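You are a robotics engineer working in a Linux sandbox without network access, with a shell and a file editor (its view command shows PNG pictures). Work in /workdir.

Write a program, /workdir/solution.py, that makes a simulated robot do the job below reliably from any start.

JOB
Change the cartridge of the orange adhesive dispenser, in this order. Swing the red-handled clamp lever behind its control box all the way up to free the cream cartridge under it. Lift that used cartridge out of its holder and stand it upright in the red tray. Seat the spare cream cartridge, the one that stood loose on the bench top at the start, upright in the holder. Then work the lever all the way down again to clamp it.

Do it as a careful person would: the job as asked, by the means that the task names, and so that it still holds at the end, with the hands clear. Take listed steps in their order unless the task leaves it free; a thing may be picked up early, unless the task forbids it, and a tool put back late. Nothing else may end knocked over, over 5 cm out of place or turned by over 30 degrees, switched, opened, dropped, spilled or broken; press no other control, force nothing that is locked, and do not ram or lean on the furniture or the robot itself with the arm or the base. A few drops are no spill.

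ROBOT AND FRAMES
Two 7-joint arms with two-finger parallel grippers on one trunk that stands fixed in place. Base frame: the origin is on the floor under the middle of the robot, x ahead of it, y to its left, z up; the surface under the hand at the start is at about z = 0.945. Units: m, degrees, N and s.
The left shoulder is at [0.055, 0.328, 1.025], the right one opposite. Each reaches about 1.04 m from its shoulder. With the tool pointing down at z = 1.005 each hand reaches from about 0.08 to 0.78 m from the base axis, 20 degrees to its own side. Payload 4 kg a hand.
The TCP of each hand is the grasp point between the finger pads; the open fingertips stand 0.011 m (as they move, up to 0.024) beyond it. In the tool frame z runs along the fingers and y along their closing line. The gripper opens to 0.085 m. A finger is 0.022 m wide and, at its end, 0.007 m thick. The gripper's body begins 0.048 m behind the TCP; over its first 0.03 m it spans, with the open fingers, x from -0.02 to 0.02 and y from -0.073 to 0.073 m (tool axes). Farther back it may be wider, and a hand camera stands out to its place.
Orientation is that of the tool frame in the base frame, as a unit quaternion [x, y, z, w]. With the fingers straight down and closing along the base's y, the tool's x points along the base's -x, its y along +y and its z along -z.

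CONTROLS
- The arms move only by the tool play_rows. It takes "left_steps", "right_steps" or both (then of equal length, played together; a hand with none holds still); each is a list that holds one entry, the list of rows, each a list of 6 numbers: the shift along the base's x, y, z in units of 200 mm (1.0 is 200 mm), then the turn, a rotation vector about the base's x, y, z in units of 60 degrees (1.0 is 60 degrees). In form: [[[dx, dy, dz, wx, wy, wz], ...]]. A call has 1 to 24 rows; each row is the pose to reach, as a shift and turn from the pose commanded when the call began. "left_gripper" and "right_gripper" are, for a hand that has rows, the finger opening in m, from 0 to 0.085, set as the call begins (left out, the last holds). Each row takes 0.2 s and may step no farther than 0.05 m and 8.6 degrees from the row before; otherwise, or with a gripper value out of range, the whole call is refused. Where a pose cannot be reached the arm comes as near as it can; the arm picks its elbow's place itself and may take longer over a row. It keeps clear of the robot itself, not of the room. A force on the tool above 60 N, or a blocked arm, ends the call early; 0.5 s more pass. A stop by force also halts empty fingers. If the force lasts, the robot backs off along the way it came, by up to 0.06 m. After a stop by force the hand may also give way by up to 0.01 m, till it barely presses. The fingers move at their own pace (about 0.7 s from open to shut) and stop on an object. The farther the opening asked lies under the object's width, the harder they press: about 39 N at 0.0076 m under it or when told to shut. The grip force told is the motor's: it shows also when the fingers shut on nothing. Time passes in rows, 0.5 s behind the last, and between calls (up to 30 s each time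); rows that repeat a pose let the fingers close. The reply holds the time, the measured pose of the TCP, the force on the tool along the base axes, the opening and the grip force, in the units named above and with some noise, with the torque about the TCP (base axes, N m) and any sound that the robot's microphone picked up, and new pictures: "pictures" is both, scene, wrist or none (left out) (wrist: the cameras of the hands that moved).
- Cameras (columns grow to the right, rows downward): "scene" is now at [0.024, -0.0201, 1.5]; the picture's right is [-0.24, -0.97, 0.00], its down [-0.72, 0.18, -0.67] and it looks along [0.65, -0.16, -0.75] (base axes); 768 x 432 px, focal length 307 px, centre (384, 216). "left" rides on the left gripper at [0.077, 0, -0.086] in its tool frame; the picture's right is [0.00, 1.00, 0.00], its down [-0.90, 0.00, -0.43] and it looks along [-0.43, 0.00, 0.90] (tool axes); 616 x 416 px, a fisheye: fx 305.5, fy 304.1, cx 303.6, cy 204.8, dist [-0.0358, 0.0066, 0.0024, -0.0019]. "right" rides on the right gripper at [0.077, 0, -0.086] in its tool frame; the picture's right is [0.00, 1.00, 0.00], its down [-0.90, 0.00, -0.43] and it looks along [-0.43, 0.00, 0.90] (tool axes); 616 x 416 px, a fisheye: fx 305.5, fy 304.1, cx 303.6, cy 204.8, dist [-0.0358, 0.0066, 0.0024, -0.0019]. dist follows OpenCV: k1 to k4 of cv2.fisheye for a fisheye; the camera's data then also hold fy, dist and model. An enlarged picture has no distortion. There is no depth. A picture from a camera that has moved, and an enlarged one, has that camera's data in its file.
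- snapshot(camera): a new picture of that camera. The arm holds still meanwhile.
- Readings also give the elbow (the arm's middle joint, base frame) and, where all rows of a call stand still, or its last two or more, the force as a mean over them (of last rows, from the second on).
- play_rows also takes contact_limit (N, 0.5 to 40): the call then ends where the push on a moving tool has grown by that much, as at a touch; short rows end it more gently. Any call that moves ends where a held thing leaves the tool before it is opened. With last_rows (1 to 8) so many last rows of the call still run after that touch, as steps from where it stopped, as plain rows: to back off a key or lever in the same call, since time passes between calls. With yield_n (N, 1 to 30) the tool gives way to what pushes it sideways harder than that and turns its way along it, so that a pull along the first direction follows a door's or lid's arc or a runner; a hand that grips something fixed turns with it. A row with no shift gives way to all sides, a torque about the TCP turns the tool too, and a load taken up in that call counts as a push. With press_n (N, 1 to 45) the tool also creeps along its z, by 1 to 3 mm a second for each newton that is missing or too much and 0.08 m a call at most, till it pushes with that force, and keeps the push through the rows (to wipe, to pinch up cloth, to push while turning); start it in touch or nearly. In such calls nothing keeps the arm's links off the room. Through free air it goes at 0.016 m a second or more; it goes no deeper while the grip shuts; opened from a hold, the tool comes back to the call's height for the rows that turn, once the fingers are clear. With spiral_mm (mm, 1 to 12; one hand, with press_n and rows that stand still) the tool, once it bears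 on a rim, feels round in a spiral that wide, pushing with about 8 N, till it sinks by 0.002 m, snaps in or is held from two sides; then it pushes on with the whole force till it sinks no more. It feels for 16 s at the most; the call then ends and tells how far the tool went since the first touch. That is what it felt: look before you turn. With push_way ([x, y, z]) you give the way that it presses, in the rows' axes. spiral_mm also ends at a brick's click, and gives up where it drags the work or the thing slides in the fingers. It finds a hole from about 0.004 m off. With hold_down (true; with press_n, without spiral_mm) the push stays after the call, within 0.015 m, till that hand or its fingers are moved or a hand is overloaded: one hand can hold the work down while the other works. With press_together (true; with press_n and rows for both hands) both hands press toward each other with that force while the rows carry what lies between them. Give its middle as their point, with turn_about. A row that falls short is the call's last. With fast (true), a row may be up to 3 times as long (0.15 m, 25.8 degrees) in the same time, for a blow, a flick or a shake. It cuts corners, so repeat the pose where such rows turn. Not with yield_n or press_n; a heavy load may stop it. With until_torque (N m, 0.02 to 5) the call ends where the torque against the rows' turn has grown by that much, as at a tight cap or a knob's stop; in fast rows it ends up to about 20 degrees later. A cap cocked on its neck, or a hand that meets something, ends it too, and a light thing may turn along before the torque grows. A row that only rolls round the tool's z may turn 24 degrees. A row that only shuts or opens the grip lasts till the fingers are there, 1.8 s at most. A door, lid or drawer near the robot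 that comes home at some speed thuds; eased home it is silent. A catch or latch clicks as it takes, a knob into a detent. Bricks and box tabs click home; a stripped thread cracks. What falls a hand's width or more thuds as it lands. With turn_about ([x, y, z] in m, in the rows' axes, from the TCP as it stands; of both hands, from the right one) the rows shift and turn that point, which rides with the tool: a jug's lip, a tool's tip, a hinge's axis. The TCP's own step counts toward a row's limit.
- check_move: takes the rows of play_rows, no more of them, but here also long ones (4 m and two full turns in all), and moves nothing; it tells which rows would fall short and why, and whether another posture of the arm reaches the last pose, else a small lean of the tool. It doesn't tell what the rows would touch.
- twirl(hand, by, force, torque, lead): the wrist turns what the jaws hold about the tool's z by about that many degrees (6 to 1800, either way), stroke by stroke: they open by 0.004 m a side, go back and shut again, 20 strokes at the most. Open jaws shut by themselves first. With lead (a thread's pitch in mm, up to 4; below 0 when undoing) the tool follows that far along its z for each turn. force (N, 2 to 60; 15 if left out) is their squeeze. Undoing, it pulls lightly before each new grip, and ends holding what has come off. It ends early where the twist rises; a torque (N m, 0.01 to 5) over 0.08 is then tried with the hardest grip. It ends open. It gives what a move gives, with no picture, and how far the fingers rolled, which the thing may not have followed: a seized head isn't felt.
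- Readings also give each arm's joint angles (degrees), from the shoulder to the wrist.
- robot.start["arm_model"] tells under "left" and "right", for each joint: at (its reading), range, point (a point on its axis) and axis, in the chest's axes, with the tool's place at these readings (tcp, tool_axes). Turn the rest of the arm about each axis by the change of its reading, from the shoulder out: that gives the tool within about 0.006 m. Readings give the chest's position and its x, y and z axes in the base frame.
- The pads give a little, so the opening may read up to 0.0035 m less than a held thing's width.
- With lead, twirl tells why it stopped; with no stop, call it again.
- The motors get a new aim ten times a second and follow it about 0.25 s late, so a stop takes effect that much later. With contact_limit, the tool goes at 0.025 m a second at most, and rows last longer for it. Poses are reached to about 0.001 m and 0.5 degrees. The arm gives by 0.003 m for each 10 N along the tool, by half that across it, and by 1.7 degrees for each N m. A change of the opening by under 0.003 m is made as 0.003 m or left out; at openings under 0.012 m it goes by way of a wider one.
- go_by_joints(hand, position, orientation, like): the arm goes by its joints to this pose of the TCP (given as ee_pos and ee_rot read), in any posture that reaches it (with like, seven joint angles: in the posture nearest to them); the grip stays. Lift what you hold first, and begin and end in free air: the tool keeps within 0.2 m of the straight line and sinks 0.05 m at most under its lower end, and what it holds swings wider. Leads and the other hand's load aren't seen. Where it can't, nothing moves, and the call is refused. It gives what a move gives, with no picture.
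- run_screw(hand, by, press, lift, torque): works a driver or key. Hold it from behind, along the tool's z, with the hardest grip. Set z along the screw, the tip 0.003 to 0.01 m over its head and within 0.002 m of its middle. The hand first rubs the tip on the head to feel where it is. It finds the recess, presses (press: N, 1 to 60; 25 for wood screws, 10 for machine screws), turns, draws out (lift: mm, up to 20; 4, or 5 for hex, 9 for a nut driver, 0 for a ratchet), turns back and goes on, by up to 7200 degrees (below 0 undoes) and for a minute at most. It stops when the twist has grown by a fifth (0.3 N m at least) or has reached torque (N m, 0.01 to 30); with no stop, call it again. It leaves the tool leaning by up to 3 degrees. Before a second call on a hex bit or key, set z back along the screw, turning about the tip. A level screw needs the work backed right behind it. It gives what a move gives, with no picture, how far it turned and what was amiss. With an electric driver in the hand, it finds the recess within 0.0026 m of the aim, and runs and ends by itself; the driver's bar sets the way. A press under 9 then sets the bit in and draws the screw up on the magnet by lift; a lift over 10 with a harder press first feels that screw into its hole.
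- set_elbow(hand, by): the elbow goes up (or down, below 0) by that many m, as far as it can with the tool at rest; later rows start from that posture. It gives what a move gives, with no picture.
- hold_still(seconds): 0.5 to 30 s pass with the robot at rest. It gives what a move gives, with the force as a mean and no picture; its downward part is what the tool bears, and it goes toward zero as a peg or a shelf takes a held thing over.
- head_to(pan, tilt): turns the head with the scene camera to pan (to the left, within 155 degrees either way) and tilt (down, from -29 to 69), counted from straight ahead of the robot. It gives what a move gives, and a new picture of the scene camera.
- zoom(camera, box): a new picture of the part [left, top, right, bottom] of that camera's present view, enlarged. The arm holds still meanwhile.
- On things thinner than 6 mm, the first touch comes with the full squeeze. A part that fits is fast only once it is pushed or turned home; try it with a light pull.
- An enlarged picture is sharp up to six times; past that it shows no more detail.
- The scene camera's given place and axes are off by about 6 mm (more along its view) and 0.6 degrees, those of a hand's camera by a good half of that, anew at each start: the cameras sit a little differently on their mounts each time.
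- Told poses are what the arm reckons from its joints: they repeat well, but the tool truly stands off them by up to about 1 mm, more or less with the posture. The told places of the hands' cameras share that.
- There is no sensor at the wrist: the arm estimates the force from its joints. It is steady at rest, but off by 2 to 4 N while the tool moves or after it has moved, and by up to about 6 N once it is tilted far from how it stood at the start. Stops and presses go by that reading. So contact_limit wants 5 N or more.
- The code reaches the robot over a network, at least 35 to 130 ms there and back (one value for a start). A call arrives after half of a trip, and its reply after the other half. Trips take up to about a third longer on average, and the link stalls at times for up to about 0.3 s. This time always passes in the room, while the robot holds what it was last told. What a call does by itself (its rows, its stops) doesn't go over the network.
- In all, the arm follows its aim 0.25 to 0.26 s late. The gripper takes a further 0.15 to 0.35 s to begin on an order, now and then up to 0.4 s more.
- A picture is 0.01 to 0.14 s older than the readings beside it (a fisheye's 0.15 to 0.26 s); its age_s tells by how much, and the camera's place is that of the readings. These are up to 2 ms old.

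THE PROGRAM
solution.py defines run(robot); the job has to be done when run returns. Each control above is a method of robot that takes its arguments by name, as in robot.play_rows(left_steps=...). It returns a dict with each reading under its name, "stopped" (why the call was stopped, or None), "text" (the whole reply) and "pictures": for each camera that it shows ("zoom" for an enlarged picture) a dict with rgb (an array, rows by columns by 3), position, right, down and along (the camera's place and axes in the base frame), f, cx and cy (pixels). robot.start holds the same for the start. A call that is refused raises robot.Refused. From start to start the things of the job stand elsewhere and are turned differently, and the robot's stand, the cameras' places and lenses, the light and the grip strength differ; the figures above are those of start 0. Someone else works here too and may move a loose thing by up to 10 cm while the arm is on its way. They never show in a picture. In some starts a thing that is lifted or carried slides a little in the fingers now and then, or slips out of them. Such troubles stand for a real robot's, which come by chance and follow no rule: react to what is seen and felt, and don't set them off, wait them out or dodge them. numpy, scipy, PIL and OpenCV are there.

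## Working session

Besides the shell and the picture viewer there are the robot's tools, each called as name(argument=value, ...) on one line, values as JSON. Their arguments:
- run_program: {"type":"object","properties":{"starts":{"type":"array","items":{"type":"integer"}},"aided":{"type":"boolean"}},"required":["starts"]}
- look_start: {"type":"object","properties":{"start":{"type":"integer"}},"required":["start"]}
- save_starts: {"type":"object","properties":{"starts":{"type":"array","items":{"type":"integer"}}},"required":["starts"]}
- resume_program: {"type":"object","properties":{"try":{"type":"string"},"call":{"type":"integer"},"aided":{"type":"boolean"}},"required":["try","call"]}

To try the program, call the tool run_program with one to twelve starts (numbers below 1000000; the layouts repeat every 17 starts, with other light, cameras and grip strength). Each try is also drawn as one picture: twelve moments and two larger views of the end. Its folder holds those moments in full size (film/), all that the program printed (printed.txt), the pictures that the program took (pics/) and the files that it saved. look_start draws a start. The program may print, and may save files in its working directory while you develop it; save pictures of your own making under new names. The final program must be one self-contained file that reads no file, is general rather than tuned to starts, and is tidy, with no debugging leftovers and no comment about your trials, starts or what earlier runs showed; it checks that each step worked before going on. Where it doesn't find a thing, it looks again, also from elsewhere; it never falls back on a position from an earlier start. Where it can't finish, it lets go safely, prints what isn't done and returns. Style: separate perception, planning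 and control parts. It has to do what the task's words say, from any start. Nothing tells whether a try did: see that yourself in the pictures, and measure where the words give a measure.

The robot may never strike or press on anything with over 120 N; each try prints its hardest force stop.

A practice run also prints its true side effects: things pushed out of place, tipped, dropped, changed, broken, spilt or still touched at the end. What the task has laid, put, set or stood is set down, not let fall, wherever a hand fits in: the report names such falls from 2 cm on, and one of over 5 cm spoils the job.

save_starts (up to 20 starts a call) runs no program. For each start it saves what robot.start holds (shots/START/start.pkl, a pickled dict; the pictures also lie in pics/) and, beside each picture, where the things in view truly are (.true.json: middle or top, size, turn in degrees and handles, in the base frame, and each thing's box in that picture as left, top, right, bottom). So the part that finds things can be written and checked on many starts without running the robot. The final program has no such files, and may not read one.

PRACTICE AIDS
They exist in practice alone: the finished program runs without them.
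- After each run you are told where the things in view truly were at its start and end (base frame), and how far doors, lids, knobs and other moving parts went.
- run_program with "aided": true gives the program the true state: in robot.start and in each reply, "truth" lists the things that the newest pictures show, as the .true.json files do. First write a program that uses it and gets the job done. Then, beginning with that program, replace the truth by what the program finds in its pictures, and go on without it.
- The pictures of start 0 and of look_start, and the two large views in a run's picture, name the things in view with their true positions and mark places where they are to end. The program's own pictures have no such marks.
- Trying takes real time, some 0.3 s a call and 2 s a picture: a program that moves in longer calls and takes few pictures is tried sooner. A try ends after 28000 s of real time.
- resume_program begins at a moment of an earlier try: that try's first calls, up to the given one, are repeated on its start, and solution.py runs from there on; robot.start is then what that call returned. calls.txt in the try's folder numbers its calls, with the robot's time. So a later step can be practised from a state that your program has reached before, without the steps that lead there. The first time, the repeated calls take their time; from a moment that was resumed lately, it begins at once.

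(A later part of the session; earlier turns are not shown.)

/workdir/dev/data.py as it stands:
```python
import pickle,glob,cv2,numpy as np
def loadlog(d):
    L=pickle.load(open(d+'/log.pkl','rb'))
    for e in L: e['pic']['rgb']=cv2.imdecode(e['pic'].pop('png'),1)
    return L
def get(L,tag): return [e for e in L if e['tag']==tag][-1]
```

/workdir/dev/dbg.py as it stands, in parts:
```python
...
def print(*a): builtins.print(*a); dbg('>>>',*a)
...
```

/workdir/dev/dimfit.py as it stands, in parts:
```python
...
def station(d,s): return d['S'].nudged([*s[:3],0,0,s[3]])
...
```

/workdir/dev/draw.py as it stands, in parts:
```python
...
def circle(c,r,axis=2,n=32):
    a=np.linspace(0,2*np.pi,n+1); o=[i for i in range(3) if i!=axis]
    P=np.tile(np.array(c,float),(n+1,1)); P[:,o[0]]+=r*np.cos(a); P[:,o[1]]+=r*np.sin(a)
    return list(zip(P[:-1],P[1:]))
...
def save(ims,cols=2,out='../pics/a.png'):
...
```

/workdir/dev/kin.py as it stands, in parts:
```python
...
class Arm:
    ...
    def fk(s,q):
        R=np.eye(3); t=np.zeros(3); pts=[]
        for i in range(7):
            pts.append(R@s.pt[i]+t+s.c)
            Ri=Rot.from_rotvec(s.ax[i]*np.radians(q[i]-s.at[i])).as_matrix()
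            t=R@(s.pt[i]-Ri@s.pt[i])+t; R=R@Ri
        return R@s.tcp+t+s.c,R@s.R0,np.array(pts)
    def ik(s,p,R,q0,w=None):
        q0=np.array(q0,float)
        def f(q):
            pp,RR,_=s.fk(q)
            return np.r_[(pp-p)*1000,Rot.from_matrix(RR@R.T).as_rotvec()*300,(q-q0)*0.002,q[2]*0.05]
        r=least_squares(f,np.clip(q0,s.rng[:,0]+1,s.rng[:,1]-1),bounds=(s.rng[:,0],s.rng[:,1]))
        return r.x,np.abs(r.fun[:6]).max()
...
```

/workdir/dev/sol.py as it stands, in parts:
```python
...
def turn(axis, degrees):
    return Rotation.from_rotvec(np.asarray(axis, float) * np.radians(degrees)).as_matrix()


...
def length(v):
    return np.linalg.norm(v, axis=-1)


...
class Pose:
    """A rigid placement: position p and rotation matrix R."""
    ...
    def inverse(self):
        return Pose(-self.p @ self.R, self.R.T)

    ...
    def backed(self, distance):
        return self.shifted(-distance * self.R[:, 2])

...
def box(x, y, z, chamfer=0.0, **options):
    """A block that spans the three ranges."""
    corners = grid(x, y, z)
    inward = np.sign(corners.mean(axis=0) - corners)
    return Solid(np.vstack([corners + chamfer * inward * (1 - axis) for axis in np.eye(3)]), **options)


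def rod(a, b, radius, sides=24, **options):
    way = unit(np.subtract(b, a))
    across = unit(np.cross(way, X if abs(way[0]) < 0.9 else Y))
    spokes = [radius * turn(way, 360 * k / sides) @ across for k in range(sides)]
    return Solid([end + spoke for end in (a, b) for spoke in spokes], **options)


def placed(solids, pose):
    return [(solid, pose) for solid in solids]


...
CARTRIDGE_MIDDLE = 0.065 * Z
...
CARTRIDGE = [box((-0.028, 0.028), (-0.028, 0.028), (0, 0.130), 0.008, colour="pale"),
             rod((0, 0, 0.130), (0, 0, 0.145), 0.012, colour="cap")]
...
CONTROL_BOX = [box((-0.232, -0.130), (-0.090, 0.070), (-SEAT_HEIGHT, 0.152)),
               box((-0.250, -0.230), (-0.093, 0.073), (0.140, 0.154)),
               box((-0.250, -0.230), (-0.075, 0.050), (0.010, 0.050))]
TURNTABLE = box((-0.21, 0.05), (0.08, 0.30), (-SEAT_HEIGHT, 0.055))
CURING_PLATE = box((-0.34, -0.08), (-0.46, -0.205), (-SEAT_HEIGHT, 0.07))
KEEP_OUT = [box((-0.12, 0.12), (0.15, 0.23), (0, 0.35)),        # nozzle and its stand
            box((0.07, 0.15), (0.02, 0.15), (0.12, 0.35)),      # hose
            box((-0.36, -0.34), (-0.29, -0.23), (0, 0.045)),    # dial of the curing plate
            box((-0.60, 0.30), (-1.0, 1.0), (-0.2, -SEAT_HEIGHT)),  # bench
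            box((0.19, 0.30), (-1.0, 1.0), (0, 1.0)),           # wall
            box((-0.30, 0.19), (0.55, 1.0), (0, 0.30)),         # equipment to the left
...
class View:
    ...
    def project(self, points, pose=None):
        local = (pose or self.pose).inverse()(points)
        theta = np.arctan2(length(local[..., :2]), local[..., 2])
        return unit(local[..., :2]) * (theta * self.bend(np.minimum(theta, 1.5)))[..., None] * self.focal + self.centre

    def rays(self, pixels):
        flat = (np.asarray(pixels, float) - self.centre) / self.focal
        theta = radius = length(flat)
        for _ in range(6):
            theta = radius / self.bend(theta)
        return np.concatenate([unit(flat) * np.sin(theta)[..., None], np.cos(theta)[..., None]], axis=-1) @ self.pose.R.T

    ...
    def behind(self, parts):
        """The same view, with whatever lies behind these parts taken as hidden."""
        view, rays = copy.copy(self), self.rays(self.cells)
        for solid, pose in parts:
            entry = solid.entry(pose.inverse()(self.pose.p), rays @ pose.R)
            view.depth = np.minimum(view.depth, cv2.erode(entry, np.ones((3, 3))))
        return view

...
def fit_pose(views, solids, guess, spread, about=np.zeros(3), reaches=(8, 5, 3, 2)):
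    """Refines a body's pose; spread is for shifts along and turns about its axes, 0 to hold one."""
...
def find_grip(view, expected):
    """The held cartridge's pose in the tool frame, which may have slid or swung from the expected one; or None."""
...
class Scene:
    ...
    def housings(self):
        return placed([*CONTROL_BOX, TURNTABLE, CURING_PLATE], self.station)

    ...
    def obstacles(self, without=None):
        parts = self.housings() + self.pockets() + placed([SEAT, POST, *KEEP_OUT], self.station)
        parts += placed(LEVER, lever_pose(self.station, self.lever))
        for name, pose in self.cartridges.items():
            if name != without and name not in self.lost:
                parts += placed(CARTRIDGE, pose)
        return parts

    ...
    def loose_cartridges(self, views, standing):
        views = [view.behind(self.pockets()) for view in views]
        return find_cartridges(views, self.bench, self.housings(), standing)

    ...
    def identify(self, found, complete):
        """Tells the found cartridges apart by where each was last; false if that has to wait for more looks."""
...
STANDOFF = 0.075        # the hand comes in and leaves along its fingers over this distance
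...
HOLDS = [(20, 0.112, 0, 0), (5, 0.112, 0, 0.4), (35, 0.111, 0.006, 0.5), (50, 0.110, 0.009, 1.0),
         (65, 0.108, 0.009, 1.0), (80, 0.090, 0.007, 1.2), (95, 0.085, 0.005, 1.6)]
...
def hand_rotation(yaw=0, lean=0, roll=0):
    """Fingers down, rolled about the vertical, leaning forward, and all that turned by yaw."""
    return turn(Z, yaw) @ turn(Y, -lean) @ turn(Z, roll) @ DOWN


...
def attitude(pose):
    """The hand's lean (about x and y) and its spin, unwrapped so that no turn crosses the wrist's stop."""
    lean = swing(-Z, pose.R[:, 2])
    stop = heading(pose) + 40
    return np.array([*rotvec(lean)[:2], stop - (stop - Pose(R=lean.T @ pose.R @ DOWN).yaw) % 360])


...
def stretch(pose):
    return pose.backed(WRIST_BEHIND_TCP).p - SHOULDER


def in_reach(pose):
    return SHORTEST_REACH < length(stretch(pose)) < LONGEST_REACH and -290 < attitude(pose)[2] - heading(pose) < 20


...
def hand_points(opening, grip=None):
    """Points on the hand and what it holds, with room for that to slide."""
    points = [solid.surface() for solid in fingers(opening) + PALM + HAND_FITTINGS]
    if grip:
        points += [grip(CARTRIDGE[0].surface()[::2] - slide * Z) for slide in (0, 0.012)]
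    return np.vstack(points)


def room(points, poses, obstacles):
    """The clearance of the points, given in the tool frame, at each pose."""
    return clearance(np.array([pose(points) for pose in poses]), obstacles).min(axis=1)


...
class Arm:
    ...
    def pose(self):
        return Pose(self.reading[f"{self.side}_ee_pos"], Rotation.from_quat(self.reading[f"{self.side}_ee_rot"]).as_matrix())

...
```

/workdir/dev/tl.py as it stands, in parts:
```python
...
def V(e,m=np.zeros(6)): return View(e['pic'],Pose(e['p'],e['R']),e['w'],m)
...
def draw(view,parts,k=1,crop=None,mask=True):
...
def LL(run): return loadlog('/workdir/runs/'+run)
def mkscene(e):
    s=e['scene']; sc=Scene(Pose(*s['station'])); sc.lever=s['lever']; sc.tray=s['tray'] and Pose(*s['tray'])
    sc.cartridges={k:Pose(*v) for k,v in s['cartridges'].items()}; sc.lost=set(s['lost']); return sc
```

View /workdir/runs/010_start46/film.png

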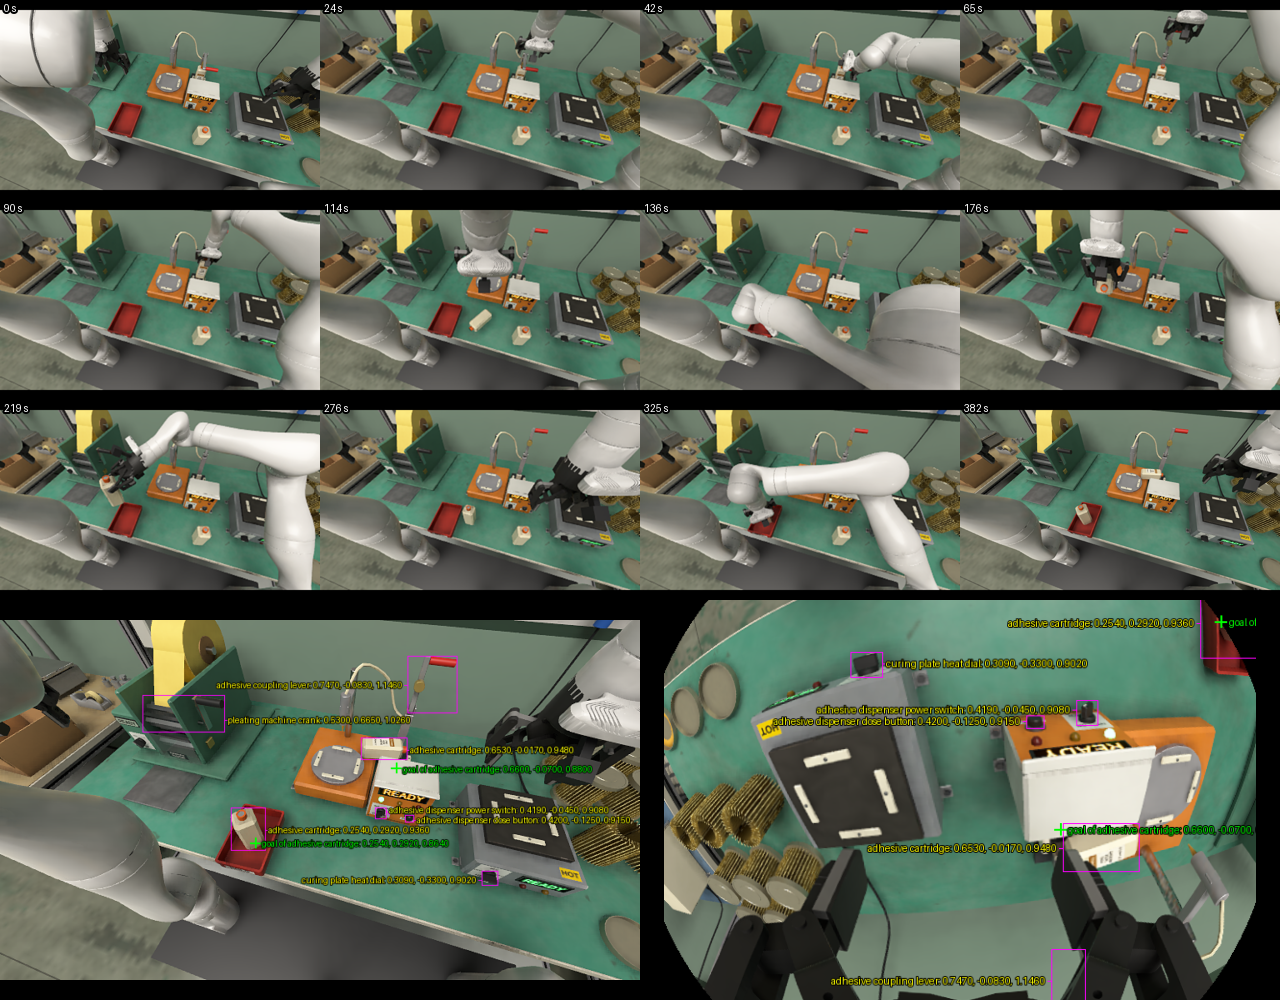

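```bash
cd /workdir/dev; tail -12 ../runs/010_start46/out.txt | sed 's/, /,/g; s/  */ /g; s/array//g; s/ F\[[^]]*\]//' | cut -c1-200; python - <<'E'
from tl import *
L=LL('010_start36'); e=L[-1]; sc=mkscene(e); sc.lost=set()
c=Pose(R=turn(Z,0))
print(sc.station.p,sc.tray.p,sc.tray.yaw)
views=[V(x,x['mount']).behind(sc.housings()) for x in L[-3:]]
f=sc.loose_cartridges(views,False); sc.lost={'used'}; sc.identify(f,True); c=sc.cartridges['used']; print(c.p,c.R[:,2],sc.station.inverse()(c.p))
obs=sc.obstacles('used'); hand=hand_points(0.08)
for (slant, height, back, cost), yaw, roll in itertools.product(HOLDS, range(0, 360, 90), (0, 180)):
    tool = c @ Pose(height * Z, hand_rotation(yaw, slant, roll)).backed(back)
    if tool.R[2,2]<-0.4:
        d=[room(hand,[tool],[o])[0] for o in obs]; print(slant,yaw,roll,attitude(tool).round(),in_reach(tool),in_reach(tool.backed(STANDOFF)),length(stretch(tool)).round(3),np.argmin(d),min(d).round(3))
L=LL('010_start46'); ims=[]
for i in (17,18):
    e=L[i]; v=V(e,e['mount']); g=Pose(*L[16+1]['grip'])
    for name,gg in (('exp',g),('found',find_grip(v,g))):
        f=fit_pose([v], CARTRIDGE, v.tool@gg, [0.006, 0.006, 0.01, 5, 5, 5], CARTRIDGE_MIDDLE, (10, 6, 4, 2)); print(i,name,f.support,f.points,(v.tool.inverse()@f.value).p)
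        if i==17: ims.append(draw(v,placed(CARTRIDGE,f.value),1,None,False))
save(ims)
E
```

```text
 look 46 [ 0.5146 -0.1568 1.2737] a[ 1. -15. -129.] | T [([0.254,0.292,0.936],0),([0.653,-0.017,0.948],90)]
 update_tray False 0.1s [0.275 0.329 0.859]
 loose_cartridges [(([ 0.652,-0.017, 0.949]),90),(([0.236,0.312,0.918]),124),(([0.253,0.292,0.952]),142),(([0.256,0.289,0.92 ]),15)] 2.2s 
 identify True 0.0s {'used': ([0.2532,0.2917,0.952],142,134),'spare': ([0.6525,-0.017,0.949],90,169)}
pick used
 play t374.6 n2 {'right_gripper': 0.08} p[0.5146,-0.1569,1.2738] w0.0807/0.0 q[16,19,-14,43,11,104,25] 
 play t377.7 n20 p[0.4449,-0.0247,1.2742] w0.0807/0.0 q[18,31,-37,27,5,117,32] 
>>> Stopped: row 1 steps farther than a row can; nothing moved.
withdraw
free_hand
 play t381.6 n16 p[0.3596,-0.2201,1.2103] w0.0807/0.0 q[-23,-5,-42,80,2,95,151] 
>>> Not done: stand the used cartridge in the tray; seat the spare cartridge; clamp it.
[ 0.7098 -0.0711  0.8793] [0.3142 0.1769 0.8604] -64.56105574093323
[0.4562 0.2123 0.8876] [-0.58    0.8146 -0.0014] [-0.254   0.2831  0.0083]
35 0 0 [ -45.  -32. -234.] False False 0.864 9 0.006
35 0 180 [-45. -32. -54.] False False 0.864 18 -0.001
50 0 0 [ -33.  -23. -234.] False False 0.834 9 0.005
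50 0 180 [-33. -23. -54.] False False 0.834 9 0.005
65 0 0 [ -21.  -14. -235.] False False 0.798 9 0.007
65 0 180 [-21. -14. -55.] False False 0.798 9 0.007
80 0 0 [  -8.   -6. -235.] False False 0.753 12 0.011
80 0 180 [ -8.  -6. -55.] False False 0.753 12 0.011
95 0 0 [   4.    3. -235.] False False 0.716 12 0.012
95 0 180 [  4.   3. -55.] True False 0.716 12 0.012
17 exp 0.7207734573287137 193 [-0.0985  0.001   0.0555]
17 found 0.7479013228771566 194 [-0.0834  0.0028  0.0763]
18 exp 0.9146974725953692 193 [-0.0985  0.      0.055 ]
18 found 0.9227171014281655 193 [-0.0985  0.      0.055 ]
```

View /workdir/pics/a.png

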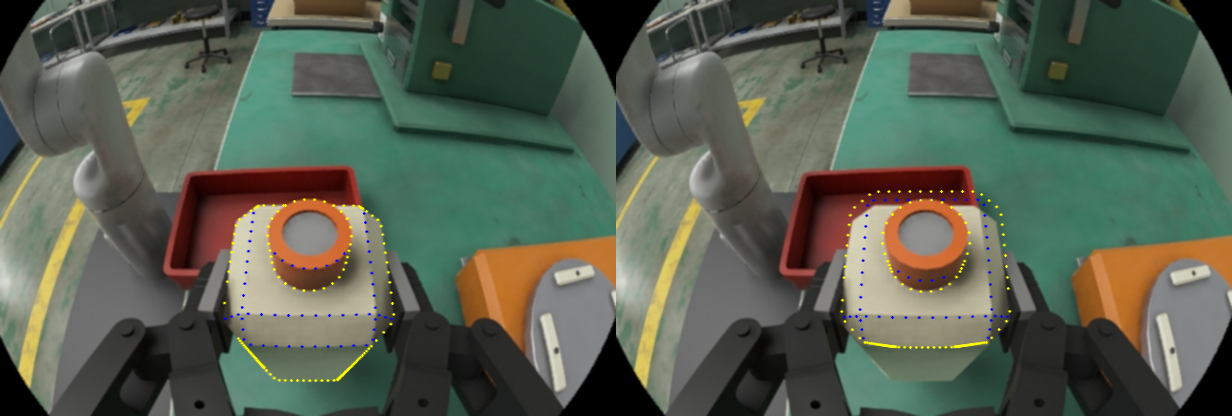

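```bash
cd /workdir/dev; python - <<'E'
from tl import *
L=LL('010_start46'); ims=[]
sc=mkscene(L[-1])
for i in (0,1,44,45):
    e=L[i]; v=V(e,L[-1]['mount']); im=cv2.resize(v.rgb.astype(np.uint8),None,fx=1.3,fy=1.3,interpolation=cv2.INTER_CUBIC)
    for solids,col in (([*CONTROL_BOX,TURNTABLE,CURING_PLATE],(255,255,0)),(KEEP_OUT[:3],(0,255,255))):
        for s in solids:
            for p in v.project(sc.station(s.edge_points[::2])): cv2.circle(im,tuple(np.round(p*1.3).astype(int).tolist()),1,col,-1)
    ims.append(im)
save(ims)
E
```

```text
(no output)
```

View /workdir/pics/a.png

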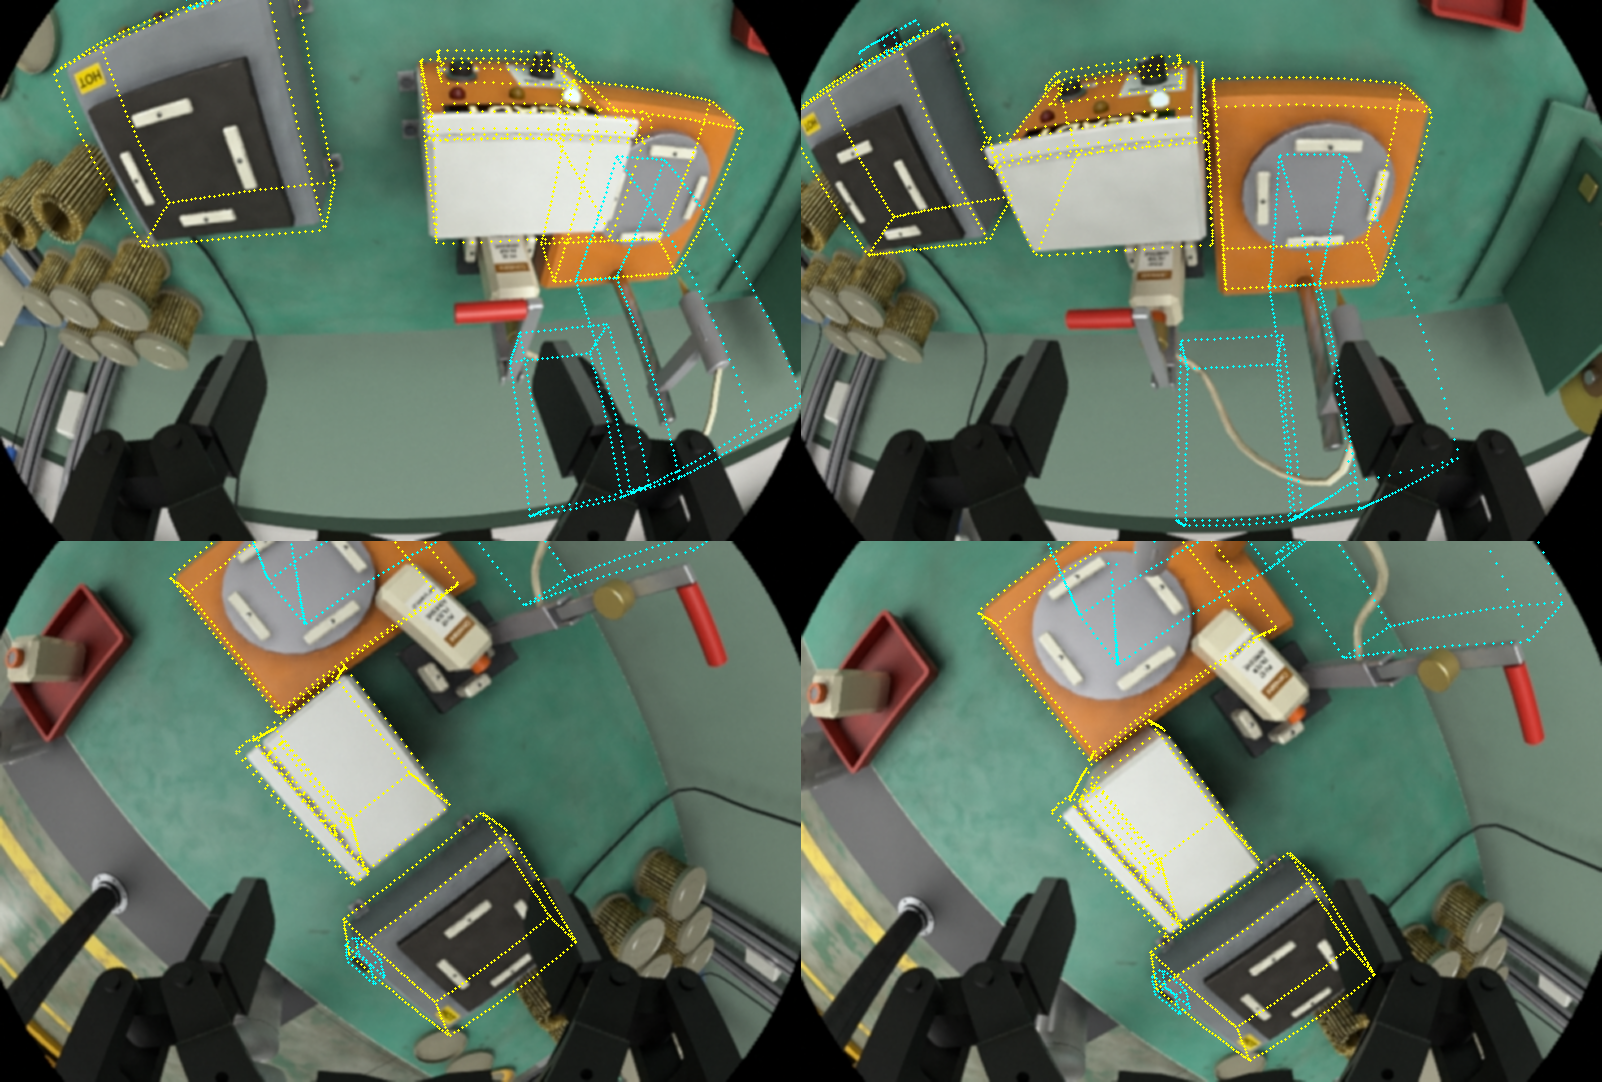

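```bash
cd /workdir/dev; python - <<'E'
from tl import *
L=LL('010_start46'); ims=[]
sc=mkscene(L[-1])
S=[box((-0.21,0.07),(0.08,0.30),(-0.02,0.04)),rod((-0.10,0.19,0.04),(-0.10,0.19,0.058),0.085)]
K=[rod((0.045,0.19,0.04),(0.045,0.19,0.30),0.012,sides=6),rod((-0.045,0.19,0.09),(-0.045,0.19,0.26),0.018,sides=6)]
for i in (0,1,3,4,7,46):
    e=L[i]; v=V(e,L[-1]['mount']); im=v.rgb.astype(np.uint8).copy()
    for solids,col in ((S,(255,255,0)),(K,(0,255,255))):
        for s in solids:
            for p in v.project(sc.station(s.edge_points[::2])): cv2.circle(im,tuple(np.round(p).astype(int).tolist()),0,col,-1)
    ims.append(im)
save(ims)
E
```

```text
(no output)
```

View /workdir/pics/a.png

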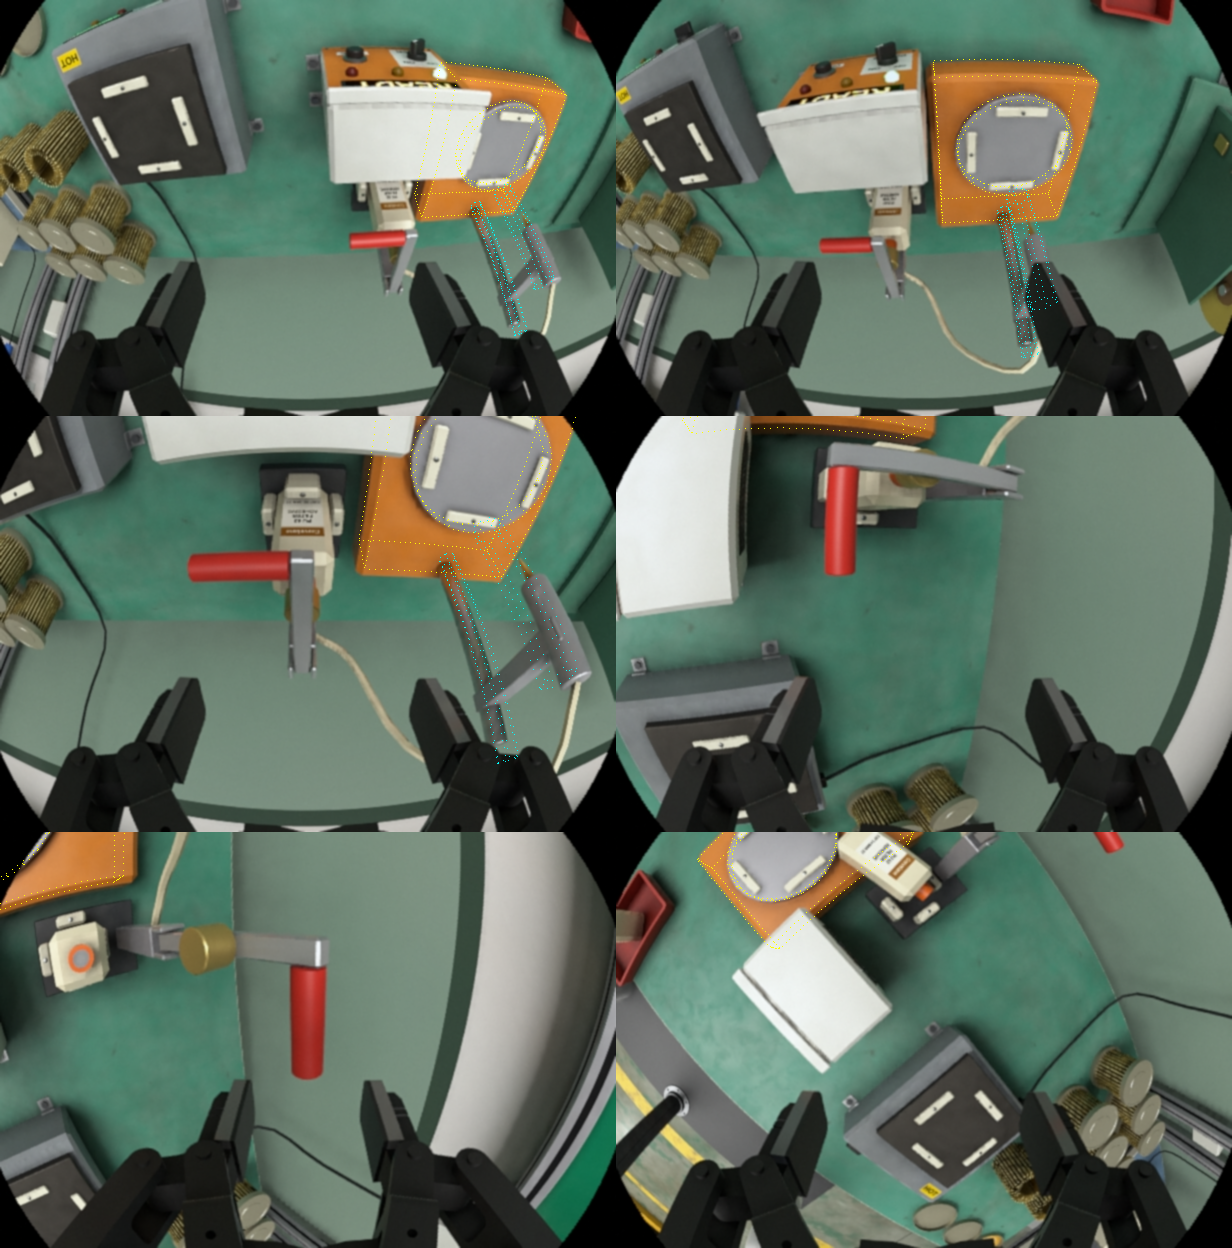

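```bash
cd /workdir/dev; python - <<'E'
from tl import *
L=LL('010_start46'); sc=mkscene(L[-1]); vs={i:V(L[i],L[-1]['mount']) for i in (0,1,3)}
def tri(obs):
    A=np.zeros((3,3));b=np.zeros(3)
    for i,uv in obs.items():
        d=vs[i].rays(np.array(uv,float)); P=np.eye(3)-np.outer(d,d); A+=P;b+=P@vs[i].pose.p
    p=np.linalg.solve(A,b); return sc.station.inverse()(p),[np.round(vs[i].project(p)-uv) for i,uv in obs.items()]
print('tip',tri({0:(525,217),3:(522,147),1:(413,226)}))
print('top',tri({0:(553,280),3:(579,262)}))
print('postbase',tri({0:(476,208),3:(445,151),1:(388,210)}))
print('posttop',tri({0:(513,322),3:(500,324),1:(408,342)}))
print('clamp',tri({0:(510,298),3:(488,282)}))
print('hose',tri({0:(406,273),3:(325,222),1:(293,274)}))
print('hose2',tri({3:(370,277),1:(330,320)}))
from kin import Arm as KA
st=pickle.load(open('../shots/0/start.pkl','rb')); A=KA(st,'left')
for hd,r in ((120,0.68),(110,0.66)):
    goal=Pose(np.array([0.055,0.328,1.25])+turn(Z,hd)@X*r,hand_rotation(hd,35))
    for q1 in (-hd,hd):
      for q7 in (-150,0,150):
        q,e=A.ik(goal.p,goal.R,[q1,30,0,40,0,70,q7]); print(goal.p,q.round(),round(e,1),A.fk(q)[2][3])
E
```

```text
tip (array([-0.064 ,  0.1884,  0.1608]), [array([-1., -0.]), array([2., 1.]), array([-0., -0.])])
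top (array([-0.0673,  0.187 ,  0.2699]), [array([0., 1.]), array([-0., -1.])])
postbase (array([0.0595, 0.1961, 0.0341]), [array([-1., -0.]), array([ 1., -3.]), array([1., 3.])])
posttop (array([0.0485, 0.1855, 0.2787]), [array([ 1., -0.]), array([-2.,  0.]), array([-0., -0.])])
clamp (array([0.4347, 0.4693, 0.0985]), [array([-0.,  0.]), array([ 0., -0.])])
hose (array([0.0588, 0.0235, 0.1549]), [array([ 0., -3.]), array([-0.,  1.]), array([-0.,  2.])])
hose2 (array([0.1167, 0.078 , 0.2005]), [array([1., 8.]), array([-1., -5.])])
[-0.285   0.9169  1.25  ] [-115.   30.   16.   39.  -12.   77. -175.] 0.0 [-0.0329  0.5203  1.3884]
[-0.285   0.9169  1.25  ] [-129.   31.  -21.   38.   15.   77.  175.] 0.0 [-0.0802  0.4959  1.3852]
[-0.285   0.9169  1.25  ] [-129.   31.  -21.   38.   15.   77.  175.] 0.0 [-0.0802  0.4959  1.3852]
[-0.285   0.9169  1.25  ] [  69.  -60.  -27.   38. -143.  117. -166.] 0.0 [-0.0632  0.6743  1.2329]
[-0.285   0.9169  1.25  ] [  69.  -60.  -27.   38. -143.  117. -166.] 0.0 [-0.0632  0.6743  1.2329]
[-0.285   0.9169  1.25  ] [  63.  -29. -175.   41.    1.   75.  175.] 32.1 [-0.0184  0.5216  1.3916]
[-0.1707  0.9482  1.25  ] [-104.   26.   15.   46.  -10.   74. -175.] 0.0 [0.0101 0.5089 1.4024]
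[-0.1707  0.9482  1.25  ] [-120.   27.  -20.   45.   13.   74.  175.] 0.0 [-0.04    0.4929  1.3996]
[-0.1707  0.9482  1.25  ] [-120.   27.  -20.   45.   13.   74.  175.] 0.0 [-0.04    0.4929  1.3996]
[-0.1707  0.9482  1.25  ] [  85.  -59.  -37.   44. -127.  117. -159.] 0.0 [0.0358 0.6907 1.2401]
[-0.1707  0.9482  1.25  ] [  85.  -59.  -37.   44. -127.  117. -159.] 0.0 [0.0358 0.6907 1.2401]
[-0.1707  0.9482  1.25  ] [  73.  -25. -175.   47.    2.   72.  175.] 31.1 [0.0252 0.508  1.4049]
```

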